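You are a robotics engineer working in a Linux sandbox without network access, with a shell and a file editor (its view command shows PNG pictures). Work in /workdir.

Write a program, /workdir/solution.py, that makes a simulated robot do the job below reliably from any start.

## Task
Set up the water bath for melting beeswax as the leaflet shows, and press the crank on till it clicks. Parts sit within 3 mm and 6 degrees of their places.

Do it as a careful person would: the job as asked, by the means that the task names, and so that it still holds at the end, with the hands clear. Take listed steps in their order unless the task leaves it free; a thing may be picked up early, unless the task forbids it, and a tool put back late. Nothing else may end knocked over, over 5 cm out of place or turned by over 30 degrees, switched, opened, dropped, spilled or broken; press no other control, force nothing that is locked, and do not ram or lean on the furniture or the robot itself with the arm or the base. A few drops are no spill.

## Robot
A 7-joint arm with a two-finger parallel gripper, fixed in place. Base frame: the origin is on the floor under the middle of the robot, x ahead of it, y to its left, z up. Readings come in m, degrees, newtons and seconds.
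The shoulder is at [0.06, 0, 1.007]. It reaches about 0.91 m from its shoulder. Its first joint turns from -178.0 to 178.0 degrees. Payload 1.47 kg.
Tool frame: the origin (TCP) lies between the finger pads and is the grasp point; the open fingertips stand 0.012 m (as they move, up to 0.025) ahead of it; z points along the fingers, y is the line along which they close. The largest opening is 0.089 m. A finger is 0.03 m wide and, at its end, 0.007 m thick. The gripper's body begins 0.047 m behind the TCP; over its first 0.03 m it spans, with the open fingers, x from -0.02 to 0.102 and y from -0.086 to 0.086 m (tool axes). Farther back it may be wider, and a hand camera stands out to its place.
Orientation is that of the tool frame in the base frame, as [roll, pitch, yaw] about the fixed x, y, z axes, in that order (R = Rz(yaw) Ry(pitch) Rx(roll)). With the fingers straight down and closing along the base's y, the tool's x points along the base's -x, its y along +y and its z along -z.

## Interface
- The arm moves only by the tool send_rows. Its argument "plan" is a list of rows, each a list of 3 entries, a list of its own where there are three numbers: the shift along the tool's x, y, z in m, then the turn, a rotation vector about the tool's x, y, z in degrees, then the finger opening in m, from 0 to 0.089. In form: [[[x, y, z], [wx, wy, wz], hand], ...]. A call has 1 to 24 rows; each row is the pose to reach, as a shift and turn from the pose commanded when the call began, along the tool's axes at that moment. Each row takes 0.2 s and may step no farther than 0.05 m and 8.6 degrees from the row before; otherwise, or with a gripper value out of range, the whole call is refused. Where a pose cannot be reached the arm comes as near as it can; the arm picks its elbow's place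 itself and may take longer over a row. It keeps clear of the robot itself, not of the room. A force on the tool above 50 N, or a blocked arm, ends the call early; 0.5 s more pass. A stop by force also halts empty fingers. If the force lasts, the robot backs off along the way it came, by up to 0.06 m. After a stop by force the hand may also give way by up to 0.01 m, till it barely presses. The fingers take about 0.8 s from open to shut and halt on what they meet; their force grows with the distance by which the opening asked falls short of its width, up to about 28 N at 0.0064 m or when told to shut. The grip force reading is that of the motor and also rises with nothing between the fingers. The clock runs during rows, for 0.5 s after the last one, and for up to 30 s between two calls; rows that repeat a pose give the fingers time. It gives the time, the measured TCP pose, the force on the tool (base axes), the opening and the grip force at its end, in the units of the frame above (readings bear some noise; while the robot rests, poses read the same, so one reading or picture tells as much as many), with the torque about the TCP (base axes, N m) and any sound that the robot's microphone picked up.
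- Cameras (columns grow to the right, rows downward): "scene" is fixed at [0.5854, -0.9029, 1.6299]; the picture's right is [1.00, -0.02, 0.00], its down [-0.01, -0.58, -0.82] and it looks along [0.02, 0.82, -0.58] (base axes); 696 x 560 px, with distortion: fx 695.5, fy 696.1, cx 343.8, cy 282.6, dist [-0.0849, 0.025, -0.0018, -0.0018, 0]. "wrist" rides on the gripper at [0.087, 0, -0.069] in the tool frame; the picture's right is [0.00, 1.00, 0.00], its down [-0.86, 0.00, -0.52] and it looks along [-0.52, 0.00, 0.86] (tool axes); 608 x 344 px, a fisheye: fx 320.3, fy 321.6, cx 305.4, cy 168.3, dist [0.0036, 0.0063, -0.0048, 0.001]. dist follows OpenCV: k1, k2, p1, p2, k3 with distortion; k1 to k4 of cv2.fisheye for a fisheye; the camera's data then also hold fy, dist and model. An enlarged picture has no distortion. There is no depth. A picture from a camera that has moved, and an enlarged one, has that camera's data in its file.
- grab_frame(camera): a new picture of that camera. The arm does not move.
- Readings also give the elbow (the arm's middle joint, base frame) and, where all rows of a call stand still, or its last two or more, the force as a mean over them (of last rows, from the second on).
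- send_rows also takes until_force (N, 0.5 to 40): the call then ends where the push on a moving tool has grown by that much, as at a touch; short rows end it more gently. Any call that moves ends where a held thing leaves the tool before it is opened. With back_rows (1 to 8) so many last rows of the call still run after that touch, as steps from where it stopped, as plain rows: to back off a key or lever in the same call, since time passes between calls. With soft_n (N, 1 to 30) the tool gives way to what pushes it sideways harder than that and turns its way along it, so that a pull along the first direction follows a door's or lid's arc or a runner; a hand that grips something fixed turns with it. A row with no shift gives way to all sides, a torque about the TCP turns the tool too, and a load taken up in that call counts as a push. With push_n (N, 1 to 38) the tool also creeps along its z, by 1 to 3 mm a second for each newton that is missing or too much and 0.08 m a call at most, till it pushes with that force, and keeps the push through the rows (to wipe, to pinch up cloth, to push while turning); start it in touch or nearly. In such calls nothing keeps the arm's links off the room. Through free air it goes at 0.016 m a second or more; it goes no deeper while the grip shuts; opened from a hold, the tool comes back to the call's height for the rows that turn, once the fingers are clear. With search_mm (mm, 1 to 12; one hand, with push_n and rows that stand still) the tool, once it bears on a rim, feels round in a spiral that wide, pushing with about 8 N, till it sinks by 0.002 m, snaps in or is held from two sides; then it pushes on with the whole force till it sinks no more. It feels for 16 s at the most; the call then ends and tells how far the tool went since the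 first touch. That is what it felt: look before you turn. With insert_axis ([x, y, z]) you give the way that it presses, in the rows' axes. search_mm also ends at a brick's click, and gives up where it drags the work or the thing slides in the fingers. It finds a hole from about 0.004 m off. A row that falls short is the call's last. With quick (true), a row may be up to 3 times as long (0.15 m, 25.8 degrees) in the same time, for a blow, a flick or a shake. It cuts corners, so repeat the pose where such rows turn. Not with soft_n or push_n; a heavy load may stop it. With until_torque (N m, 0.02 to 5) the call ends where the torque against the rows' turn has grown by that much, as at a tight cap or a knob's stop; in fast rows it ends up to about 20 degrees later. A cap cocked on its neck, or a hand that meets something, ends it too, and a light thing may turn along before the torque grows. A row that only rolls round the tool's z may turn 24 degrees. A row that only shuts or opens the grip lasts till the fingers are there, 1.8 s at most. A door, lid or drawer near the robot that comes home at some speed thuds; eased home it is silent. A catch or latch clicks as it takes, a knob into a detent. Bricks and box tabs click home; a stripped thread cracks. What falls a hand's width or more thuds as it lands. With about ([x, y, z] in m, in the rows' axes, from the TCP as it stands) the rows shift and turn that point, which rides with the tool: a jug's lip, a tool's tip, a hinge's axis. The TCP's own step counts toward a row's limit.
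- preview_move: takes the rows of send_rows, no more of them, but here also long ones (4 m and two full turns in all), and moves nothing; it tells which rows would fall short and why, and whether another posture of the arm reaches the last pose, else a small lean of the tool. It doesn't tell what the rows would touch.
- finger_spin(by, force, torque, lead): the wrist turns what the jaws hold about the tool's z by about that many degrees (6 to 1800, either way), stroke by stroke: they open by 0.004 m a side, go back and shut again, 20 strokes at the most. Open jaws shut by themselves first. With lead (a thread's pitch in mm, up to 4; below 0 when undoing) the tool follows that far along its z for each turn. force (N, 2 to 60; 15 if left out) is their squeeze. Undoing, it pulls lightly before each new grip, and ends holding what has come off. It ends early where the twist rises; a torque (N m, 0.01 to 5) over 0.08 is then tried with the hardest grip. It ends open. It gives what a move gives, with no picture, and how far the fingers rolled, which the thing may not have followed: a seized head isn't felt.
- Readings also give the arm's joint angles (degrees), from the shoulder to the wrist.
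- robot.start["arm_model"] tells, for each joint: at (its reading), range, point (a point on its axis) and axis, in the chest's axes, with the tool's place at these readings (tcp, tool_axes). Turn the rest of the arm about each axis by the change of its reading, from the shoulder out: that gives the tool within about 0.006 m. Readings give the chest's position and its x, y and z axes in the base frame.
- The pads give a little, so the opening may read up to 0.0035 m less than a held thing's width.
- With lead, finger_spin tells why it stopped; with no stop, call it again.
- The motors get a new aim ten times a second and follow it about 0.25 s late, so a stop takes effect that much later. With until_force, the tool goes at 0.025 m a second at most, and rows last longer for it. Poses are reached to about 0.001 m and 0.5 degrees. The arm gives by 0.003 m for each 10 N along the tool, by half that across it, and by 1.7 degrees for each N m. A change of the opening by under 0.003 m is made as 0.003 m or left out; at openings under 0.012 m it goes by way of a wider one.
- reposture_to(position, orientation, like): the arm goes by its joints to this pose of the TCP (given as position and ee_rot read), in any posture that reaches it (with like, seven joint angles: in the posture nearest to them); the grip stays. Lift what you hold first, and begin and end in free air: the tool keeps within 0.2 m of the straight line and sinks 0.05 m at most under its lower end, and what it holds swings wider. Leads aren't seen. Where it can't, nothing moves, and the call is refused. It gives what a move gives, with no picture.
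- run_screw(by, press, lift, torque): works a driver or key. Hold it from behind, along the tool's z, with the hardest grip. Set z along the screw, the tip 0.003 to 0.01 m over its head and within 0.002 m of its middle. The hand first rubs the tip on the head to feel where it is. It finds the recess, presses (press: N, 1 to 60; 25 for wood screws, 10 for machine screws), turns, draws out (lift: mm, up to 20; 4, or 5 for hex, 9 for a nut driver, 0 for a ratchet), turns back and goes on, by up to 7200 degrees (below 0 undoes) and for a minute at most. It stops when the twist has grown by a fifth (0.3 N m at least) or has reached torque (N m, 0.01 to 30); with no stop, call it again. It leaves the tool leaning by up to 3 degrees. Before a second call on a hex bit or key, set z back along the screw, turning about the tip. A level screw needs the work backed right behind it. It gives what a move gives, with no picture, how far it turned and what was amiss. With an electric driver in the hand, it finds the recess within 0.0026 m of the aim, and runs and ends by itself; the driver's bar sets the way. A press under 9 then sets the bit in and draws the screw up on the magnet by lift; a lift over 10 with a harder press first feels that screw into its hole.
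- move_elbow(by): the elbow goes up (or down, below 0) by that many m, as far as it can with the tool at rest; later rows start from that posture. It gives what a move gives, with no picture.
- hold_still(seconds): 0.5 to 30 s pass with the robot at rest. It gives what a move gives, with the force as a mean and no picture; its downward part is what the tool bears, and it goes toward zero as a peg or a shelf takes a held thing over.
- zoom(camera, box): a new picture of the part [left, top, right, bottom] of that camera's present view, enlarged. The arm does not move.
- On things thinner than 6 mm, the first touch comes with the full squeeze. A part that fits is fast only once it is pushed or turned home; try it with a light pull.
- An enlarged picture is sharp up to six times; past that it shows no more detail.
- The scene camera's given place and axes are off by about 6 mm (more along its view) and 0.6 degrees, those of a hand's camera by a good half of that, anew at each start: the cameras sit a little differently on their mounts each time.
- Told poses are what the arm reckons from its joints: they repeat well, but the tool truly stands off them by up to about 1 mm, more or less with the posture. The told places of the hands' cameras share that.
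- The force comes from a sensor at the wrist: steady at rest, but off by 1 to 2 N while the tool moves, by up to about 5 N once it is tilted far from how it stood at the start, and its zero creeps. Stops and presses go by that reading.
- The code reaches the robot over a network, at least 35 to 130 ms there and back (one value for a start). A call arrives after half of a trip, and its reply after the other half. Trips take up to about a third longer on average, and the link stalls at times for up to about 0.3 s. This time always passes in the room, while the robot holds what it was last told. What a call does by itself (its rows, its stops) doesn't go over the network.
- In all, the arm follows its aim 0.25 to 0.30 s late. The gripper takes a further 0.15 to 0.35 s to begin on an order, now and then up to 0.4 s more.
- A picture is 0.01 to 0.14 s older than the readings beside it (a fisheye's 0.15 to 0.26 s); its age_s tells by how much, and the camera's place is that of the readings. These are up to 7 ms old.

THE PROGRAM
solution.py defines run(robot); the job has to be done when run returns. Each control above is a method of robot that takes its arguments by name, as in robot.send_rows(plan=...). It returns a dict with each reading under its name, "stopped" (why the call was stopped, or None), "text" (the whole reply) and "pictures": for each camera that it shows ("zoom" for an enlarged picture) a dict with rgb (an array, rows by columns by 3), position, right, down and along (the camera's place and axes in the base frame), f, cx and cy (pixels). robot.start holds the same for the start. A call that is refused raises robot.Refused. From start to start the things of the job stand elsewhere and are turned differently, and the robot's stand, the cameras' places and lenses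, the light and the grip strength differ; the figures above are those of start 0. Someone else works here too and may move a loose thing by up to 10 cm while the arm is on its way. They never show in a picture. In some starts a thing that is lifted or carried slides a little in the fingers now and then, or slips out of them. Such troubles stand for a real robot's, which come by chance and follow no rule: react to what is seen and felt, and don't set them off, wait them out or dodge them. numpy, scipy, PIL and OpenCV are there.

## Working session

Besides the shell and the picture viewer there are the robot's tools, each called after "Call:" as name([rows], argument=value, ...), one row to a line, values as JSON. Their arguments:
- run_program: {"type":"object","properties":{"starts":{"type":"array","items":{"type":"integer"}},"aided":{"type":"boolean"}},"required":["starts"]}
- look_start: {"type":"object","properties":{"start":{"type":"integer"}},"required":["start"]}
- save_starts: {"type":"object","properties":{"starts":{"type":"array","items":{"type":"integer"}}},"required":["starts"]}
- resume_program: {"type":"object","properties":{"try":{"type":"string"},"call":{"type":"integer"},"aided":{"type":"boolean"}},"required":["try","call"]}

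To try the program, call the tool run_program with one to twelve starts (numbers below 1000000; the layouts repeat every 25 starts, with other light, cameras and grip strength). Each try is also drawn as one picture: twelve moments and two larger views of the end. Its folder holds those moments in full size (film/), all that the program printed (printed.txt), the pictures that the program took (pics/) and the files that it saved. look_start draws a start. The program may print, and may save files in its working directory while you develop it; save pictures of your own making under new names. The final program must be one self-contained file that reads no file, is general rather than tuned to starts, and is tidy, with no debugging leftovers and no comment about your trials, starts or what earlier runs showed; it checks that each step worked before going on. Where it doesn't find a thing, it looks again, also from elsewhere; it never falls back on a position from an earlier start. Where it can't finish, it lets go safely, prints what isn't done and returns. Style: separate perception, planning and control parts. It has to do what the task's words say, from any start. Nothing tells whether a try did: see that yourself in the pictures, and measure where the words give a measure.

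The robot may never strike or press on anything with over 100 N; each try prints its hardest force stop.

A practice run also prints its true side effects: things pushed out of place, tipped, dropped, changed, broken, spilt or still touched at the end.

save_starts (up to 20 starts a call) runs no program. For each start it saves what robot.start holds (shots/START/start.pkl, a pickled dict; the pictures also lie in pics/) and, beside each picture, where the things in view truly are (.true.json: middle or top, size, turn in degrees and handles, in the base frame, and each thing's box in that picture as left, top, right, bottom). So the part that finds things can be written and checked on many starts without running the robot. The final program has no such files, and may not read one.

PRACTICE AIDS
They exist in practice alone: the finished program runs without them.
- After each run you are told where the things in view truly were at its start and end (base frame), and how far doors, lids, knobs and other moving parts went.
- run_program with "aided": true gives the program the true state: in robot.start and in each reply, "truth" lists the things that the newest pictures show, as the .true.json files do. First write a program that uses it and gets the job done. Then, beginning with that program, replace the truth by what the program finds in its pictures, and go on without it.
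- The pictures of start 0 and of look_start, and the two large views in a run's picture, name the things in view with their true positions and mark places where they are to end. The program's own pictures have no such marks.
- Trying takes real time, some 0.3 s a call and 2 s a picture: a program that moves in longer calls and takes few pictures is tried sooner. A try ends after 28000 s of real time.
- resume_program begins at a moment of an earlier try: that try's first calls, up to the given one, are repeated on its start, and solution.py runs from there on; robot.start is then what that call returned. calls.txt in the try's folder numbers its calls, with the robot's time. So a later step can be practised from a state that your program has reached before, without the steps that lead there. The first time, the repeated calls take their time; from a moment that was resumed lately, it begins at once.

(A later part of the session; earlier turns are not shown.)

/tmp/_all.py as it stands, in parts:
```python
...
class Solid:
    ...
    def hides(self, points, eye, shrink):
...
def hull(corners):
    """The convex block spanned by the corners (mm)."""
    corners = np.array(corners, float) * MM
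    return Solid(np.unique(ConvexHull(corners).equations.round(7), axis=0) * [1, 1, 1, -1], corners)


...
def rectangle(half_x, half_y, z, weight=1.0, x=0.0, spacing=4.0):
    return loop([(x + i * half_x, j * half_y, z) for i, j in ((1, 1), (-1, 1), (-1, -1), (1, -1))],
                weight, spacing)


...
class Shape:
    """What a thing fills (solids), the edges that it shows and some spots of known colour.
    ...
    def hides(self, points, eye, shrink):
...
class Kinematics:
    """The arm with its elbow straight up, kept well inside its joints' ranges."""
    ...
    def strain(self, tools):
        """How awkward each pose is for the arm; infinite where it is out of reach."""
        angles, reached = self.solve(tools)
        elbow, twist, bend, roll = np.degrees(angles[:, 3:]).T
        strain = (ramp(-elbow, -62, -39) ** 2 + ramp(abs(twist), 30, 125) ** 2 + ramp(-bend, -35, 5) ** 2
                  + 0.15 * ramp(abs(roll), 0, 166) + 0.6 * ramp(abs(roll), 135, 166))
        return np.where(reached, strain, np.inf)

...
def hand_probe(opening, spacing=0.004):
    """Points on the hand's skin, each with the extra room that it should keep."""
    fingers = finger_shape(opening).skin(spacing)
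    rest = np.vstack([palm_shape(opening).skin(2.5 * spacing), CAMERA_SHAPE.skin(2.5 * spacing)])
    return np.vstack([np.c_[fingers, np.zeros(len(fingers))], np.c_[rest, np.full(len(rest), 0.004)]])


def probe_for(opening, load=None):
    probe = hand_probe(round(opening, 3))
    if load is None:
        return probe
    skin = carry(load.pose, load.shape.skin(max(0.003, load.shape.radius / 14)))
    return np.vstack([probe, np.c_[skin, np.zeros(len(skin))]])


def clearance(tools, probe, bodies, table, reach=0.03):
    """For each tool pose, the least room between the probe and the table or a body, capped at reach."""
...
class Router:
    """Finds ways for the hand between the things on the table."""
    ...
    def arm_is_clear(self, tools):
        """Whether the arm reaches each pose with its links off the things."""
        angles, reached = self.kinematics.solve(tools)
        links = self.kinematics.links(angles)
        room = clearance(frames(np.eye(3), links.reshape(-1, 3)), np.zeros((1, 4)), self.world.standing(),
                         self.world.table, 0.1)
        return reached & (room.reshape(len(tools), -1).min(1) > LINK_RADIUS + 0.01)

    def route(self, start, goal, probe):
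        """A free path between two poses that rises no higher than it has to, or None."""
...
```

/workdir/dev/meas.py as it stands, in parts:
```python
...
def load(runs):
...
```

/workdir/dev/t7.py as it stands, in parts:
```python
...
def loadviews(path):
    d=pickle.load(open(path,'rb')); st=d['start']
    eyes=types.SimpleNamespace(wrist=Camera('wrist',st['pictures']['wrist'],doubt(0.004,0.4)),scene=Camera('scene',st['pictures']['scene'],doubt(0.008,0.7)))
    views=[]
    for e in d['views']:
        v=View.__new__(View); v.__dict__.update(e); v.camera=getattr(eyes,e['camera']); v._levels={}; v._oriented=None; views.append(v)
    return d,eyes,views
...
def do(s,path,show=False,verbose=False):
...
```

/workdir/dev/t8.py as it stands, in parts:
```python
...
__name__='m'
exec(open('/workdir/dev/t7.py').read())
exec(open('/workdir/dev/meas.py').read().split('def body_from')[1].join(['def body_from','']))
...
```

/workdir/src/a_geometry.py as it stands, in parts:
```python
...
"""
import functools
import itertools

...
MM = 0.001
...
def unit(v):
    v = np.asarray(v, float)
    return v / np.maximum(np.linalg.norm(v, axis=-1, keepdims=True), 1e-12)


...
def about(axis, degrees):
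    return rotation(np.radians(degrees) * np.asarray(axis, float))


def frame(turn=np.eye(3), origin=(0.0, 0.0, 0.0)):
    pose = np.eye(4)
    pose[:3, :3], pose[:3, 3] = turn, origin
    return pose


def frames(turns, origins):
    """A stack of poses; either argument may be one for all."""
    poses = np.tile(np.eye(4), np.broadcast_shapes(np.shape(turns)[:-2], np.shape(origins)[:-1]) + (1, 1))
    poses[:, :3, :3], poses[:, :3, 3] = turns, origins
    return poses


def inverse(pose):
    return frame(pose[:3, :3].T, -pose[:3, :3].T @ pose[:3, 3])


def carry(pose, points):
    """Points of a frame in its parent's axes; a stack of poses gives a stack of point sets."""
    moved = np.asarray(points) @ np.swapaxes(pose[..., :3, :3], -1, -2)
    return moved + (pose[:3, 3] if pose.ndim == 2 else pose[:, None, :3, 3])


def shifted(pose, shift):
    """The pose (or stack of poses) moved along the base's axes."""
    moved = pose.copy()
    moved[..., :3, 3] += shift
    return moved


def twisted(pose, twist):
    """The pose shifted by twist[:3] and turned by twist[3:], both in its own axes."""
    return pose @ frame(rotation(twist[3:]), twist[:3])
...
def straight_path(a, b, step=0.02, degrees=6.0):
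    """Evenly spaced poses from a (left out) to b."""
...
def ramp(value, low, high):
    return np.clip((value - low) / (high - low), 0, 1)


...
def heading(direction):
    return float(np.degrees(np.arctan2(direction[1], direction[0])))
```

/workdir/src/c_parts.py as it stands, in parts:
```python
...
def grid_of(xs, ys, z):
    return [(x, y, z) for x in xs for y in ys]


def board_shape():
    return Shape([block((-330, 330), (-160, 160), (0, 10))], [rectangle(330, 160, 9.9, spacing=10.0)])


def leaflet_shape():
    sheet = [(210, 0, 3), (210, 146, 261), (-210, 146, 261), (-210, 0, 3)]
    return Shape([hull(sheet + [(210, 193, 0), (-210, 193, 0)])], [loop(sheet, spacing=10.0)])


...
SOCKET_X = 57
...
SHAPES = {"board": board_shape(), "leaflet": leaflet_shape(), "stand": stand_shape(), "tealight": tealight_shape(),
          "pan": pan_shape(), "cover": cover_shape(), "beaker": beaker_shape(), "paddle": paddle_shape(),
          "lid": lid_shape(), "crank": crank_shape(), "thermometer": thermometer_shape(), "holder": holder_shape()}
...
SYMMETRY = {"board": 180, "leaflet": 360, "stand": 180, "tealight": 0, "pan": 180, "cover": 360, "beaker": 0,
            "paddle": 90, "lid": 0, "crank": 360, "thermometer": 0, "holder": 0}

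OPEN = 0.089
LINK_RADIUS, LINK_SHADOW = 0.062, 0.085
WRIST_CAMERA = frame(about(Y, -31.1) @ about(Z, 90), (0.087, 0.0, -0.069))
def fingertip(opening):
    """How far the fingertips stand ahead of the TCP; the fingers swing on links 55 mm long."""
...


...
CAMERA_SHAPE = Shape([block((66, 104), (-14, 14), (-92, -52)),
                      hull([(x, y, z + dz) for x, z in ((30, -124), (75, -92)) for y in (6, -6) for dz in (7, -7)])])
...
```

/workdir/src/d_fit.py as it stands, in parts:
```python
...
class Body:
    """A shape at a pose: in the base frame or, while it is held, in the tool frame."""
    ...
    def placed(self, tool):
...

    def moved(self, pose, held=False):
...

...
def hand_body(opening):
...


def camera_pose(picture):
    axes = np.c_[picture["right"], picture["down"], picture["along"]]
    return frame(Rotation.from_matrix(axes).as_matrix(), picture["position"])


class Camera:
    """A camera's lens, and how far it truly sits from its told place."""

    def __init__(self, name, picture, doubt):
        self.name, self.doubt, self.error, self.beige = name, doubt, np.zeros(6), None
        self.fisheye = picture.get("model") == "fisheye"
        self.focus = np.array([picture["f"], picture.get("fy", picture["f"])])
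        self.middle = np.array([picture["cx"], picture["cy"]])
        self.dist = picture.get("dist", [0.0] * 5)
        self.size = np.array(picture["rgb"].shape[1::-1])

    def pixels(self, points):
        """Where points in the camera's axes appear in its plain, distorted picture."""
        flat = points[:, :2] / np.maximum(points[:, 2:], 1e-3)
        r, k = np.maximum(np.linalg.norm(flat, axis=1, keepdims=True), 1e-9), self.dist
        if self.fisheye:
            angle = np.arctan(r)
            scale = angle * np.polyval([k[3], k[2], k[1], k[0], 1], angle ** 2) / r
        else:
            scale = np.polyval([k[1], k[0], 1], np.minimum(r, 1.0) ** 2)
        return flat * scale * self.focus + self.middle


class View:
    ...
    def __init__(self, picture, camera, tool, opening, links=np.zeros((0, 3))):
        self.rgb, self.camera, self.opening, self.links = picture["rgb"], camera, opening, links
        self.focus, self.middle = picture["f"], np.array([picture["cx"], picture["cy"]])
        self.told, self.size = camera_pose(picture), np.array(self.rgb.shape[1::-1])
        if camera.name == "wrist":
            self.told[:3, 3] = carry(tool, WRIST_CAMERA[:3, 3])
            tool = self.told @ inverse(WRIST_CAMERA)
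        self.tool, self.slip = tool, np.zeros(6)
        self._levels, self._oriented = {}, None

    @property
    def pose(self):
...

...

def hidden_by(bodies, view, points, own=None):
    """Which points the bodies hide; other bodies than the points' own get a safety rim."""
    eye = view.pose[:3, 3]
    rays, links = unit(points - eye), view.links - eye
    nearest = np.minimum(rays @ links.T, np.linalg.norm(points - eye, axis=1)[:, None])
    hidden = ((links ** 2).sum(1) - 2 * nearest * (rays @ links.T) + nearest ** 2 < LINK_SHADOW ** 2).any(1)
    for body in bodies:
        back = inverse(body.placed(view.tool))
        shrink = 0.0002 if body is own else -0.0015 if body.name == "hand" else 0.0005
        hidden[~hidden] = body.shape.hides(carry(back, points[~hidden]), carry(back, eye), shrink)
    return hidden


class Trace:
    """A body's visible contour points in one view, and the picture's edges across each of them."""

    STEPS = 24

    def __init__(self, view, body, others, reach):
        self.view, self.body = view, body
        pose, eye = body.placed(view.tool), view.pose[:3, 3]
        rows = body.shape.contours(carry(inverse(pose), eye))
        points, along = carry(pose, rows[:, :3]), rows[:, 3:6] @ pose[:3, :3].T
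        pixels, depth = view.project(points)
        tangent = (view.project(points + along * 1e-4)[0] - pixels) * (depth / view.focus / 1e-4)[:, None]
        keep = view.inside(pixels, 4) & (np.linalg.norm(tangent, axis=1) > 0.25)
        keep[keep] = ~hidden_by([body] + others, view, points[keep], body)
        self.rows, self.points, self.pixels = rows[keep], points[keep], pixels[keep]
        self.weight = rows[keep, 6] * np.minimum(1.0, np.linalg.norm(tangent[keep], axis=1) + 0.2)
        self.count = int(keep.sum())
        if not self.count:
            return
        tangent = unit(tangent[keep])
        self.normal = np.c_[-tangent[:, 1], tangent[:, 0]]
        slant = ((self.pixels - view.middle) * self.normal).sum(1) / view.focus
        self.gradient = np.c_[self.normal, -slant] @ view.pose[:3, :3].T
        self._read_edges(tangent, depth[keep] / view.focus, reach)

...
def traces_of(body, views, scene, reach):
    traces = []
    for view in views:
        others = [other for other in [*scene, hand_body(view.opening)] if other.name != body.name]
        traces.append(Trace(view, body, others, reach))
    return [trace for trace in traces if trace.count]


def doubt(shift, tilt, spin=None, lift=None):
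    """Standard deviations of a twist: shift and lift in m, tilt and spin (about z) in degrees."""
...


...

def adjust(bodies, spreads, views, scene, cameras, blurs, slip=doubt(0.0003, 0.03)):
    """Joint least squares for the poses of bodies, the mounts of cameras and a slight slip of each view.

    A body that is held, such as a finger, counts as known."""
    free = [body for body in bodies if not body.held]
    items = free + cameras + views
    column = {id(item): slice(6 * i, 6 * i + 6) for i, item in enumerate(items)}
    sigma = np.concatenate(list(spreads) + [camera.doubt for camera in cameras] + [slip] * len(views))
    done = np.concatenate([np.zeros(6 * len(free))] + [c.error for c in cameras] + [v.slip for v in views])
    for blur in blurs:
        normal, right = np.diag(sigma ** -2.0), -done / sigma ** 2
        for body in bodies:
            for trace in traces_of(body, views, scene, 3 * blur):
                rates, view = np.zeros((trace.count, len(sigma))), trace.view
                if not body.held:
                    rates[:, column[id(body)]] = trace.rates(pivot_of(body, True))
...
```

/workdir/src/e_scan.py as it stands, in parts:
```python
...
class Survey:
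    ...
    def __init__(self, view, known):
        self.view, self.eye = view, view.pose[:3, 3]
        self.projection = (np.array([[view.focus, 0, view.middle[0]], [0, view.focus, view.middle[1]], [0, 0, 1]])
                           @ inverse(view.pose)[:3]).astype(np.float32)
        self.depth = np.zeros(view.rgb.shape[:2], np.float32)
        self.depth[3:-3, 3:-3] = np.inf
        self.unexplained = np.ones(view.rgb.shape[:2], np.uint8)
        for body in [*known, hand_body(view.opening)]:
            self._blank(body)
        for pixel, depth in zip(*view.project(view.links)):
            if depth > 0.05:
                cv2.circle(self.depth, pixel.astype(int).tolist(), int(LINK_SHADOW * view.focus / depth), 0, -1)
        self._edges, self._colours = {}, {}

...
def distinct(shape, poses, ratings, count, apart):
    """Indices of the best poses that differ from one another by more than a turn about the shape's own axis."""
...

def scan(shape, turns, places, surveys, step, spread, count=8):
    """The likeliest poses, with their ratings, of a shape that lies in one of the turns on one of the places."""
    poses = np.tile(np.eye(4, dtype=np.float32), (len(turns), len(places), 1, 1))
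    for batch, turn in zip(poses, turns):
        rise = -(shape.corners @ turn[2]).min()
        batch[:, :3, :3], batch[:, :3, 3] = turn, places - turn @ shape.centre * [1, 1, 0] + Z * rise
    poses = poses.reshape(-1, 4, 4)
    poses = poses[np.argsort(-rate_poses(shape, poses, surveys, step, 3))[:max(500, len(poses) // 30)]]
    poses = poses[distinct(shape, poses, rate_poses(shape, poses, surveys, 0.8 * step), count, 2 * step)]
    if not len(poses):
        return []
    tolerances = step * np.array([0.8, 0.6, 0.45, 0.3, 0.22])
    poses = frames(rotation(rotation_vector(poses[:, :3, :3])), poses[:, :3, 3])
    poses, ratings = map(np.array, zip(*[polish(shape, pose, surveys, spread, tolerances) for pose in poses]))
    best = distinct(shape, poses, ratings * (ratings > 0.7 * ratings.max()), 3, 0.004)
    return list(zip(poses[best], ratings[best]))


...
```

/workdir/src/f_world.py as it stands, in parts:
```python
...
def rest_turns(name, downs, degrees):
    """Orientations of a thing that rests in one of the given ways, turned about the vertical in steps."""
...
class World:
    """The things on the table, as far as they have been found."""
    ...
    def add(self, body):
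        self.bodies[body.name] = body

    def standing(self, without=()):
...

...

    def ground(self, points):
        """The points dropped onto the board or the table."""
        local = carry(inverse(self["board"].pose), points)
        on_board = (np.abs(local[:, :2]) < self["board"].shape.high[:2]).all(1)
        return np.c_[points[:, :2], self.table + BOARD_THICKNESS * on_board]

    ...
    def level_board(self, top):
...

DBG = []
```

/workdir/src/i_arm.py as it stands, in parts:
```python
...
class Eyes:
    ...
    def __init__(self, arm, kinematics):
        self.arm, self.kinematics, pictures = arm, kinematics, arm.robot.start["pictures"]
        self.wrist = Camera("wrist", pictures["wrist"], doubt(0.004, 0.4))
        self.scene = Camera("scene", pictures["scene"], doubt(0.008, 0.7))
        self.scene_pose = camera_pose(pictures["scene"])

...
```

```bash
cd /workdir && python3 - <<'E'
s=open('src/c_parts.py').read()
old=s[s.index("def board_shape"):s.index("def leaflet_shape")]
new='''def board_shape():
    corners = [(i * (330 - inset), j * (160 - inset), z) for i in (1, -1) for j in (1, -1)
               for inset, z in ((0.2, 0), (0.2, 8.5), (2.5, 10))]
    return Shape([hull(corners)], [rectangle(329.8, 159.8, 8.5, spacing=10.0)])


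'''
s=s.replace(old,new)
s=s.replace('''OPEN = 0.089
''','''# Where a part belongs: on which thing, where on it, at which turns (None for any), how deep it
# goes in (all mm and degrees), and how far the hand may lean while it puts the part there.
Seat = collections.namedtuple("Seat", "parent x z turns depth lean")
SEATS = {"tealight": Seat("stand", 0, 6, None, 5, 60),
         "pan": Seat("stand", 0, 45, (0, 180), 10, 60),
         "cover": Seat("pan", 0, 49, (0, 180), 6, 60),
         "beaker": Seat("cover", 0, -43, None, 54, 60),
         "paddle": Seat("beaker", 0, 4, (0, 90, 180, 270), 81, 60),
         "lid": Seat("beaker", 0, 79, None, 37, 60),
         "crank": Seat("paddle", 0, 97, (0,), 15, 26),
         "thermometer": Seat("cover", SOCKET_X, -24.5, None, 47.5, 60)}

# Where the pads may pinch a part: along an upright line at (x, y) from low to high, closing along
# the azimuth on that width (mm and degrees), and what speaks against it.
Hold = collections.namedtuple("Hold", "x y low high azimuth width cost")
HOLDS = {"tealight": [Hold(0, 0, 3, 16, 90, 38, 0)],
         "pan": [Hold(x, y, 28, 55, 90, 3, abs(x) / 80) for x in (0, -25, 25) for y in (46.5, -46.5)]
                + [Hold(x, 0, 28, 55, 0, 3, 0.8) for x in (76.5, -76.5)],
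         "cover": [Hold(-57, 0, 13, 30, 0, 26, 0), Hold(-57, 0, 13, 30, 90, 13, 0.2)]
                  + [Hold(SOCKET_X, 0, 12, 23, azimuth, 18, 1.0) for azimuth in range(0, 180, 30)],
         "beaker": [Hold(0, 0, 60, 85, 90, 54, 0)],
         "paddle": [Hold(0, 0, 86, 109, azimuth, 8, 0) for azimuth in range(0, 180, 15)],
         "lid": [Hold(0, 0, 6, 16, 90, 57, 0)],
         "crank": [Hold(0, 0, 2, 18, azimuth, 22, abs(azimuth - 90) / 200) for azimuth in range(45, 136, 15)]
                  + [Hold(0, 0, 6, 18, 0, 22, 0.4), Hold(18.25, 0, 7, 23, 0, 58.5, 0.5)],
         "thermometer": [Hold(0, 0, 56, 66, 90, 35, 0)]}

OPEN = 0.089
''')
open('src/c_parts.py','w').write(s)
s=open('src/a_geometry.py').read()
s=s.replace("import functools\n","import collections\nimport functools\n")
s=s.replace('''def inverse(pose):
    return frame(pose[:3, :3].T, -pose[:3, :3].T @ pose[:3, 3])
''','''def inverse(pose):
    return frame(pose[:3, :3].T, -pose[:3, :3].T @ pose[:3, 3])


def spun(pose, degrees):
    """The pose turned about its own z; several angles give a stack."""
    degrees = np.asarray(degrees, float)
    return pose @ (frames(about(Z, degrees[:, None]), np.zeros(3)) if degrees.ndim else frame(about(Z, degrees)))


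def backed(tool, distance):
    """The tool drawn back along its fingers."""
    return tool @ frame(origin=-distance * Z)


def tilt(pose):
    """Degrees between a pose's z and the vertical."""
    return np.degrees(np.arccos(np.clip(pose[..., 2, 2], -1, 1)))
''')
open('src/a_geometry.py','w').write(s)

s=open('src/d_fit.py').read()
s=s.replace('''    def __init__(self, name, picture, doubt):
        self.name, self.doubt, self.error, self.beige = name, doubt, np.zeros(6), None
''','''    def __init__(self, name, picture, mount_doubt, view_doubt):
        self.name, self.mount_doubt, self.view_doubt = name, mount_doubt, view_doubt
        self.error, self.beige = np.zeros(6), None
''')
s=s.replace('''"""A camera's lens, and how far it truly sits from its told place."""''','''"""A camera's lens, how far it truly sits from its told place (error) and how the board's colour looks to it."""''')
s=s.replace("blurs, slip=doubt(0.0003, 0.03)):","blurs):")
s=s.replace("[camera.doubt for camera in cameras] + [slip] * len(views))","[c.mount_doubt for c in cameras] + [v.camera.view_doubt for v in views])")
old=s[s.index("def hidden_by("):s.index("class Trace:")]
new='''def hidden_by(bodies, links, tool, eye, points, own=None):
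    """Which points the bodies or the arm's links hide from the eye; the hand gets a safety rim."""
    rays, links = unit(points - eye), links - eye
    nearest = np.minimum(rays @ links.T, np.linalg.norm(points - eye, axis=1)[:, None]).clip(0, None)
    hidden = ((links ** 2).sum(1) - 2 * nearest * (rays @ links.T) + nearest ** 2 < LINK_SHADOW ** 2).any(1)
    for body in bodies:
        back = inverse(body.placed(tool))
        shrink = 0.0002 if body is own else -0.001 if body.name in ("hand", "camera") else 0.0005
        hidden[~hidden] = body.shape.hides(carry(back, points[~hidden]), carry(back, eye), shrink)
    return hidden


'''
s=s.replace(old,new)
s=s.replace("~hidden_by([body] + others, view, points[keep], body)","~hidden_by([body] + others, view.links, view.tool, eye, points[keep], body)")
s=s.replace("[*scene, hand_body(view.opening)] if other","[*scene, *view.hand] if other")
s=s.replace('''        self.tool, self.slip = tool, np.zeros(6)
''','''        self.tool, self.slip = tool, np.zeros(6)
        self.hand = [hand_body(opening)] + [CAMERA_BODY] * (camera.name != "wrist")
''')
s=s.replace('''def camera_pose(picture):''','''CAMERA_BODY = Body("camera", CAMERA_SHAPE, np.eye(4), held=True)


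def camera_pose(picture):''')
open('src/d_fit.py','w').write(s)
s=open('src/e_scan.py').read()
s=s.replace("[*known, hand_body(view.opening)]","[*known, *view.hand]")
open('src/e_scan.py','w').write(s)
s=open('src/i_arm.py').read()
s=s.replace('doubt(0.004, 0.4))','doubt(0.004, 0.4), doubt(0.0003, 0.03))').replace('doubt(0.008, 0.7))','doubt(0.008, 0.7), doubt(0.0007, 0.01))')
open('src/i_arm.py','w').write(s)
s=open('dev/t7.py').read()
s=s.replace('doubt(0.004,0.4))','doubt(0.004,0.4),doubt(0.0003,0.03))').replace('doubt(0.008,0.7))','doubt(0.008,0.7),doubt(0.0007,0.01))').replace("v._oriented=None;","v._oriented=None; v.hand=[hand_body(v.opening)]+[CAMERA_BODY]*(e['camera']!='wrist');")
open('dev/t7.py','w').write(s)
E
cat > src/h_grasp.py <<'E'
# ======================================================================
# Planning: how to take a part and how to put it down
# ======================================================================

APPROACH = 0.05     # the hand comes in and leaves along its fingers by this much
LIFT = 0.025        # a part is lifted, and waits over its place, this far clear
LEAST_ROOM = 0.0012

# pose: the part as it lies; grip: the tool in the part's frame; goal: where the part goes.
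Transfer = collections.namedtuple("Transfer", "pose grip goal width")


def opening_round(width):
    return min(OPEN, width + 0.012)


def opening_to_release(width):
    return min(OPEN, max(width + 0.008, 0.014))


@functools.lru_cache(maxsize=None)
def grips_of(hold):
    """Tool poses in the part's frame that pinch it at the hold, and what speaks against each."""
    contact = np.linspace((hold.x, hold.y, hold.low), (hold.x, hold.y, hold.high), 21) * MM
    tip, grips, costs = fingertip(hold.width * MM), [], []
    leans = [sign * lean for sign in (1, -1) for lean in (8, 16, 25, 35, 45, 55, 70, 90, 110, 125, 135, 145)] + [0]
    for flip, lean, depth, side in itertools.product((0, 180), leans, (1, 3, 5, 7, 10, 14), (-10, -5, 0, 5, 10)):
        turn = about(Z, hold.azimuth + 90 + flip) @ about(Y, 180 + lean)
        grip = frame(turn, contact[10] - turn @ (side * MM, 0, tip - depth * MM))
        across, _, along = carry(inverse(grip), contact).T
        on_pad = (np.abs(across) < 0.0135) & (along < tip - 0.001) & (along > tip - 0.037)
        length = on_pad.mean() * (hold.high - hold.low)
        if length > 6 and (abs(lean) > 20 or not side):
            grips.append(grip)
            costs.append(hold.cost + 2.0 * (1 - min(length, 18) / 18) + 20 * abs(across[on_pad].mean()))
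    return np.array(grips), np.array(costs)


def lean_of(tools):
    return 180 - tilt(tools)


class Planner:
    """Chooses grips that work both where a part lies and where it is to go."""

    def __init__(self, kinematics, world):
        self.kinematics, self.world, self.router = kinematics, world, Router(kinematics, world)

    def transfer(self, body, goals, depth, lean=60.0, goal_costs=0.0):
        """The best way to move the body to one of the goals, which it enters from that depth above; or None."""
        poses = body.pose[None] if SYMMETRY[body.name] else spun(body.pose, self._spins(body.pose))
        options = []
        for hold in HOLDS[body.name]:
            (grips, costs), width = grips_of(hold), hold.width * MM
            useful = (lean_of(poses @ grips[:, None]).min(1) < 60) & (lean_of(goals @ grips[:, None]).min(1) < lean)
            grips, costs = grips[useful], costs[useful]
            picks = self._costs(poses @ grips[:, None], 60, LIFT, [(opening_round(width), ()), (width, [body.name])])
            best = np.argsort(costs + picks.min(1))[:min(150, np.isfinite(picks.min(1)).sum())]
            places = self._costs(goals @ grips[best, None], lean, depth + LIFT,
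                                 [(opening_to_release(width), [body.name]), (width, [body.name])])
            options += zip(grips[best], itertools.repeat(width), picks[best] + costs[best, None], places + goal_costs)
        for _ in range(60 * bool(options)):
            grip, width, picks, places = min(options, key=lambda option: option[2].min() + option[3].min())
            if not np.isfinite(picks.min() + places.min()):
                break
            plan = Transfer(poses[picks.argmin()], grip, goals[places.argmin()], width)
            if not self._can_take(body, plan):
                picks[picks.argmin()] = np.inf
            elif not self.can_leave(body.name, plan.goal @ grip, width, depth):
                places[places.argmin()] = np.inf
            else:
                DBG.append((picks.min(), places.min()))
                return plan
        return None

    @staticmethod
    def _spins(pose):
        """Turns of a round part about its axis, among them the one that levels its y."""
        return heading(pose[2, :2]) + np.arange(0, 360, 15)

    def _costs(self, tools, lean, rise, hands):
        """What speaks against each of an array of tool poses: lean, strain and lack of room for the given hands."""
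        flat = tools.reshape(-1, 4, 4)
        costs = np.where(lean_of(flat) < lean, 0.7 * (lean_of(flat) / 45) ** 2, np.inf)
        for height in (rise, 0.0):
            live = np.flatnonzero(np.isfinite(costs))
            if len(live):
                costs[live] += 0.6 * self.kinematics.strain(shifted(flat[live], height * Z))
        room = np.full(len(flat), np.inf)
        for opening, without in hands:
            live = np.flatnonzero(np.isfinite(costs) & (room > LEAST_ROOM))
            for batch in np.array_split(live, len(live) // 500 + 1) if len(live) else ():
                probe = hand_probe(round(opening, 3), 0.009)
                room[batch] = np.minimum(room[batch], self.router.room(flat[batch], probe, without))
        costs += np.where(room > LEAST_ROOM, 2.5 * ramp(-room, -0.006, -LEAST_ROOM) ** 2, np.inf)
        return costs.reshape(tools.shape[:-2])

    def _is_free(self, start, end, opening, without):
        path = np.concatenate([[start], straight_path(start, end, 0.01)])
        return (self.router.room(path, probe_for(opening), without).min() > LEAST_ROOM - 0.0003
                and self.router.arm_is_clear(path[[0, -1]]).all())

    def _can_take(self, body, plan):
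        tool = plan.pose @ plan.grip
        return (self._is_free(backed(tool, APPROACH), tool, opening_round(plan.width), ())
                and self._is_free(tool, shifted(tool, LIFT * Z), plan.width, [body.name]))

    def can_leave(self, name, tool, width, depth):
        """Whether the hand can lower a part to that pose, let go of it and draw back."""
        return (self._is_free(shifted(tool, (depth + LIFT) * Z), tool, width, [name])
                and self._is_free(tool, backed(tool, APPROACH), opening_to_release(width), [name]))

    def best_goal(self, load, width, goals, depth, lean=60.0, goal_costs=0.0):
        """The best of the goals for a part that is in the hand already, or None."""
        tools = goals @ inverse(load.pose)
        costs = self._costs(tools, lean, depth + LIFT, [(opening_to_release(width), ()), (width, ())]) + goal_costs
        for index in np.argsort(costs)[:min(20, np.isfinite(costs).sum())]:
            if self.can_leave(load.name, tools[index], width, depth):
                return goals[index]
        return None

    def parking(self, name, down):
        """Free poses on the board for a part that rests with the given direction down, and their costs."""
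        shape, board = SHAPES[name], self.world["board"]
        spots = carry(board.pose, np.array(grid_of(range(-280, 281, 28), range(-120, 121, 24), 10)) * MM)
        turns = [about(Z, yaw) @ rest_turns(name, [down], 360)[0] for yaw in range(0, 360, 30)]
        obstacles, skin = self.world.standing([name, "board"]), shape.skin(shape.radius / 5)
        goals, costs = [], []
        for turn in turns:
            poses = resting(shape, turn, spots)
            inside = (np.abs(carry(inverse(board.pose) @ poses, skin)[..., :2]) < board.shape.high[:2] - 0.01).all((1, 2))
            room = clearance(poses, np.c_[skin, np.zeros(len(skin))], obstacles, -np.inf, 0.06)
            reach = np.linalg.norm((spots - self.kinematics.shoulder)[:, :2], axis=1)
            cost = np.where(inside & (room > 0.012), 3 * np.abs(reach - 0.55) + 25 * (0.06 - room), np.inf)
            best = distinct(shape, poses, 1 / (1 + cost), 3, 0.06)
            goals.extend(poses[best])
            costs.extend(cost[best])
        return np.reshape(goals, (-1, 4, 4)), np.array(costs)
E
python3 - <<'E'
s=open('/workdir/src/e_scan.py').read()
old=s[s.index("    poses = np.tile(np.eye(4, dtype=np.float32), (len(turns)"):s.index("    poses = poses[np.argsort(-rate_poses")]
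s=s.replace(old,"    poses = np.concatenate([resting(shape, turn, places).astype(np.float32) for turn in turns])\n")
s=s.replace('''def scan(shape''','''def resting(shape, turn, places):
    """Poses of a shape that lies, turned so, with its middle over each of the places."""
    return frames(turn, places - turn @ shape.centre * [1, 1, 0] - Z * (shape.corners @ turn[2]).min())


def scan(shape''')
open('/workdir/src/e_scan.py','w').write(s)
s=open('/workdir/src/f_world.py').read()
s=s.replace('''    def ground(self''','''    def seat(self, name):
        """Where a part belongs; as the leaflet has it, whatever can turn lines up with the cover."""
        seat, parent = SEATS[name], self[SEATS[name].parent]
        lines_up_with = self["cover"] if seat.parent in ("beaker", "paddle") else parent
        return frame(about(Z, heading(lines_up_with.pose[:3, 0])), carry(parent.pose, np.array([seat.x, 0, seat.z]) * MM))

    def goals(self, name):
        return spun(self.seat(name), SEATS[name].turns or range(0, 360, 15))

    def ground(self''')
open('/workdir/src/f_world.py','w').write(s)
E
cat > dev/t9.py <<'E'
import sys
ARGS=sys.argv[1:]
__name__='m'
exec(open('/workdir/dev/t7.py').read())
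import os
def world_of(s):
    f=f'/tmp/world{s}.pkl'
    path=sorted(glob.glob(f'/workdir/runs/00[89]_start{s}/data.pkl'))[-1]
    if not os.path.exists(f):
        w,_,_=do(s,path); pickle.dump({n:b.pose for n,b in w.bodies.items()},open(f,'wb'))
    w=World()
    for n,p in pickle.load(open(f,'rb')).items():
        if tilt(p)<5 and n not in('board','leaflet'): p=frame(about(Z,heading(p[:3,0])),[*p[:2,3],0.75])
        w.add(Body(n,SHAPES[n],p))
    w.level_board(0.75)
    return w,Kinematics(pickle.load(open(f'/workdir/shots/{s}/start.pkl','rb')))
for s in map(int,ARGS):
    w,kin=world_of(s); P=Planner(kin,w); out=[]
    for n,seat in SEATS.items():
        if n not in w.bodies: continue
        t0=time.time(); b=w[n]; tag=''
        if n=='thermometer': w['crank'].pose=spun(w['crank'].pose,90)
        plan=P.transfer(b,w.goals(n),seat.depth*MM,seat.lean)
        if plan is None:
            g,c=P.parking(n,-Z if n!='thermometer' else X); p2=P.transfer(b,g,0,60,c)
            if p2 is None: out.append(f'{n[:5]}:FAIL'); b.pose=w.goals(n)[0]; continue
            tag='park(%.0f,w%.0f,%.1f)'%(lean_of(p2.pose@p2.grip),p2.width*1000,DBG[-1][0]); b.pose=p2.goal
            plan=P.transfer(b,w.goals(n),seat.depth*MM,seat.lean)
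            if plan is None: out.append(f'{n[:5]}:{tag}FAIL2'); b.pose=w.goals(n)[0]; continue
        t1=time.time()
        w.add(b.moved(inverse(plan.grip),True))
        r=P.router.route(shifted(plan.pose@plan.grip,LIFT*Z),shifted(plan.goal@plan.grip,(seat.depth*MM+LIFT)*Z),probe_for(plan.width,w[n]))
        w.add(b.moved(plan.goal))
        out.append(f"{n[:5]}:{tag}{lean_of(plan.pose@plan.grip):.0f}/{lean_of(plan.goal@plan.grip):.0f},w{plan.width*1000:.0f},c{DBG[-1][0]:.1f}+{DBG[-1][1]:.1f}{'' if r is not None else ' NOROUTE'},{t1-t0:.0f}+{time.time()-t1:.0f}s")
    print(s,' '.join(out),flush=True)
E
(python3 dev/t9.py 0 2 4 6 8 10 12 > /tmp/o1 2>&1 &  python3 dev/t9.py 1 3 5 7 9 11 > /tmp/o2 2>&1; wait; cat /tmp/o1 /tmp/o2)
```

```text
0 2+36s stand:0.8/0/0.68 cover:0.9/0/0.74 teali:1.3/1/0.62 lid:0.9/1/0.86 pan:0.8/0/0.61 paddl:0.3/0/0.82 crank:0.4/0/0.70 beake:1.0/0/0.46 therm:0.2/1/0.66 tab 0.7403 [ 0.2 -0.2  0.1 -1.5 -1.3  0.3]
0 teali:0/0,w38,c1.3+0.7,8+0s pan:0/0,w3,c0.0+0.1,3+0s cover:16/16,w26,c1.0+0.1,1+0s beake:0/0,w54,c0.0+0.1,5+0s paddl:8/8,w8,c0.0+0.1,5+0s lid:0/0,w57,c1.1+2.0,7+0s crank:FAIL therm:park(15,w35,1.0)FAIL2
2 1+38s therm:MISSING stand:1.2/0/0.72 cover:1.2/0/0.79 teali:1.6/2/0.64 lid:1.0/0/0.87 pan:1.2/0/0.69 paddl:0.9/0/0.86 crank:1.1/0/0.79 beake:0.3/1/0.45 tab 0.7409 [ 0.1 -0.   0.  -0.1 -1.1 -0.3]
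2 teali:0/0,w38,c1.3+0.9,7+0s pan:0/0,w3,c0.0+0.1,2+0s cover:25/25,w13,c2.3+0.3,1+0s beake:8/8,w54,c0.0+0.1,5+0s paddl:16/16,w8,c0.2+0.1,4+0s lid:8/8,w57,c1.2+1.8,6+0s crank:FAIL
4 2+33s stand:1.1/0/0.73 cover:1.5/0/0.78 teali:1.1/4/0.62 lid:0.3/0/0.92 pan:0.9/1/0.74 paddl:0.7/0/0.87 crank:1.6/1/0.78 holde:1.4/0/0.78 beake:0.7/0/0.49 therm:1.9/0/0.62 tab 0.7406 [ 0.  -0.   0.  -0.3 -0.5 -0.1]
4 teali:0/0,w38,c1.3+0.7,6+0s pan:0/0,w3,c0.1+0.1,2+0s cover:16/16,w26,c1.0+0.1,1+0s beake:0/0,w54,c0.0+0.0,6+0s paddl:8/8,w8,c0.0+0.0,5+0s lid:4/25,w57,c1.3+1.8,5+0s crank:FAIL therm:FAIL
6 2+30s stand:1.5/0/0.66 cover:1.6/0/0.70 teali:1.5/1/0.61 lid:0.6/2/0.83 pan:1.9/1/0.67 paddl:1.5/0/0.77 crank:1.9/1/0.71 beake:2.1/0/0.43 therm:1.7/0/0.62 tab 0.7393 [ 0.  -0.2  0.1 -2.  -0.2 -0.3]
6 teali:0/0,w38,c1.3+0.7,4+0s pan:0/0,w3,c0.0+0.1,1+0s cover:45/45,w18,c5.0+1.4,1+0s beake:8/8,w54,c0.0+0.0,6+0s paddl:8/8,w8,c0.1+0.0,3+0s lid:8/8,w57,c1.3+1.7,8+0s crank:0/0,w58,c1.3+0.1,1+0s therm:park(25,w35,1.7)38/55,w35,c3.2+1.2,2+0s
8 1+31s stand:0.5/0/0.71 cover:0.7/0/0.77 teali:0.4/1/0.61 lid:0.2/0/0.88 pan:0.8/0/0.69 paddl:0.5/0/0.80 crank:0.7/1/0.74 holde:1.9/0/0.75 beake:0.5/0/0.44 therm:1.3/1/0.69 tab 0.7402 [ 0.1 -0.1  0.  -0.8 -1.5  0.1]
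8 teali:0/0,w38,c1.3+0.7,6+0s pan:0/0,w3,c0.0+0.1,2+0s cover:25/25,w13,c1.2+0.4,1+0s beake:8/8,w54,c0.1+0.0,6+0s paddl:8/8,w8,c0.0+0.3,4+0s lid:3/25,w57,c1.3+1.8,6+0s crank:park(33,w58,3.8)8/8,w58,c1.1+0.1,3+0s therm:36/55,w35,c2.5+1.2 NOROUTE,1+0s
10 2+35s stand:0.5/0/0.68 cover:1.6/0/0.73 teali:0.3/1/0.61 lid:0.9/0/0.89 pan:1.7/1/0.61 paddl:0.5/0/0.73 crank:1.4/0/0.71 beake:0.8/0/0.38 therm:1.8/0/0.71 tab 0.7404 [ 0.1  0.  -0.1  0.6 -1.4 -0.1]
10 teali:0/0,w38,c1.3+0.7,7+0s pan:0/0,w3,c0.0+0.0,1+0s cover:25/25,w26,c1.2+0.3,1+0s beake:8/8,w54,c0.0+0.0,6+0s paddl:8/8,w8,c0.1+0.0,4+0s lid:5/16,w57,c1.4+1.7,6+0s crank:FAIL therm:park(20,w35,1.2)FAIL2
12 2+25s stand:0.6/0/0.72 cover:1.3/0/0.78 teali:0.4/2/0.68 lid:0.8/1/0.90 pan:1.5/1/0.71 paddl:0.5/0/0.83 crank:1.0/0/0.77 beake:1.3/0/0.45 therm:0.7/0/0.67 tab 0.7405 [ 0.1 -0.   0.  -0.  -0.5 -0.3]
12 teali:0/0,w38,c1.4+0.7,3+0s pan:0/0,w3,c0.0+0.0,1+0s cover:16/16,w26,c1.0+0.2,0+0s beake:8/8,w54,c0.0+0.0,2+0s paddl:8/8,w8,c0.1+0.0,1+0s lid:8/8,w57,c1.2+1.7,2+0s crank:park(33,w58,2.3)8/8,w22,c1.0+0.0,1+0s therm:park(24,w35,1.6)FAIL2
1 2+36s stand:0.8/0/0.70 cover:1.4/0/0.77 teali:1.2/1/0.65 lid:1.2/1/0.90 pan:1.7/1/0.61 paddl:1.5/0/0.74 crank:0.8/1/0.76 beake:1.4/1/0.45 therm:1.7/0/0.70 tab 0.7404 [ 0.1  0.1 -0.1  0.9 -0.5 -0.2]
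1 teali:0/0,w38,c1.3+0.7,8+0s pan:0/0,w3,c0.0+0.1,3+0s cover:16/16,w13,c1.3+0.2,1+0s beake:8/8,w54,c0.0+0.1,4+0s paddl:16/16,w8,c0.2+0.1,5+0s lid:8/8,w57,c1.2+1.7,7+0s crank:FAIL therm:40/25,w35,c1.8+0.4,3+0s
3 1+33s stand:0.9/0/0.71 cover:1.6/0/0.75 teali:1.3/3/0.68 lid:0.8/0/0.92 pan:1.0/0/0.71 paddl:0.8/0/0.84 crank:1.1/1/0.68 beake:0.9/1/0.46 therm:1.1/0/0.68 tab 0.7404 [ 0.1  0.1 -0.1  1.  -0.5  0.8]
3 teali:0/0,w38,c1.3+0.7,4+0s pan:0/0,w3,c0.0+0.0,1+0s cover:16/16,w13,c1.6+0.1,1+0s beake:0/0,w54,c0.0+0.0,7+0s paddl:0/0,w8,c0.0+0.0,4+0s lid:9/16,w57,c1.4+1.7,7+0s crank:FAIL therm:35/55,w35,c2.7+1.5,3+0s
5 1+31s stand:1.2/1/0.69 cover:1.8/0/0.72 teali:1.6/3/0.61 lid:0.8/1/0.90 pan:0.9/0/0.73 paddl:1.0/0/0.81 crank:0.5/0/0.76 holde:0.6/0/0.77 beake:0.8/0/0.41 therm:0.8/1/0.64 tab 0.7416 [ 0.1 -0.  -0.  -0.2 -0.4 -0.2]
5 teali:0/0,w38,c1.3+0.7,5+0s pan:0/0,w3,c0.1+0.1,2+0s cover:0/0,w26,c0.7+0.0,2+0s beake:0/0,w54,c0.0+0.0,5+0s paddl:0/0,w8,c0.0+0.0,4+0s lid:0/0,w57,c1.1+1.9,10+0s crank:FAIL therm:23/55,w35,c1.8+1.1,2+0s
7 2+33s stand:0.5/0/0.69 cover:0.9/0/0.70 teali:1.1/1/0.64 lid:0.7/0/0.92 pan:1.7/1/0.69 paddl:0.3/0/0.83 crank:0.6/0/0.79 holde:0.5/0/0.77 beake:1.1/1/0.45 therm:0.5/0/0.72 tab 0.7402 [ 0.1 -0.2  0.1 -1.4 -0.7  0.2]
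7 teali:0/0,w38,c1.3+0.7,6+0s pan:0/0,w3,c0.0+0.1,2+0s cover:25/25,w26,c1.0+0.3,2+0s beake:0/0,w54,c0.0+0.0,5+0s paddl:0/0,w8,c0.0+0.0,4+0s lid:8/8,w57,c1.2+1.7,8+0s crank:FAIL therm:35/55,w35,c2.4+1.2,1+0s
9 1+31s stand:0.5/0/0.74 cover:1.1/0/0.75 teali:1.2/1/0.69 lid:0.6/1/0.90 pan:1.9/1/0.61 paddl:1.0/0/0.84 crank:1.5/1/0.79 holde:1.8/0/0.74 beake:1.0/0/0.48 therm:2.0/0/0.67 tab 0.7401 [ 0.   0.1 -0.   0.7 -0.4  0.1]
9 teali:0/0,w38,c1.3+0.7,7+0s pan:0/0,w3,c0.0+0.1,2+0s cover:35/35,w26,c1.4+0.6,1+0s beake:8/8,w54,c0.0+0.1,5+0s paddl:8/8,w8,c0.0+0.0,4+0s lid:8/8,w57,c1.3+1.7,7+0s crank:FAIL therm:45/45,w35,c1.8+0.8,2+0s
11 2+36s stand:0.8/0/0.72 cover:1.4/0/0.75 teali:1.4/1/0.68 lid:1.3/0/0.91 pan:0.5/0/0.56 paddl:0.7/0/0.85 crank:1.1/0/0.72 holde:0.7/0/0.77 beake:0.5/0/0.44 therm:1.3/1/0.64 tab 0.7411 [ 0.2 -0.1  0.  -1.2 -1.8  0.1]
11 teali:0/0,w38,c1.3+0.7,9+0s pan:0/0,w3,c0.0+0.0,1+0s cover:16/16,w13,c1.2+0.2,1+0s beake:0/0,w54,c0.0+0.0,6+0s paddl:0/0,w8,c0.0+0.0,5+0s lid:13/8,w57,c1.1+1.9,5+0s crank:FAIL therm:park(21,w35,1.2)45/45,w35,c1.9+1.2,4+0s
```

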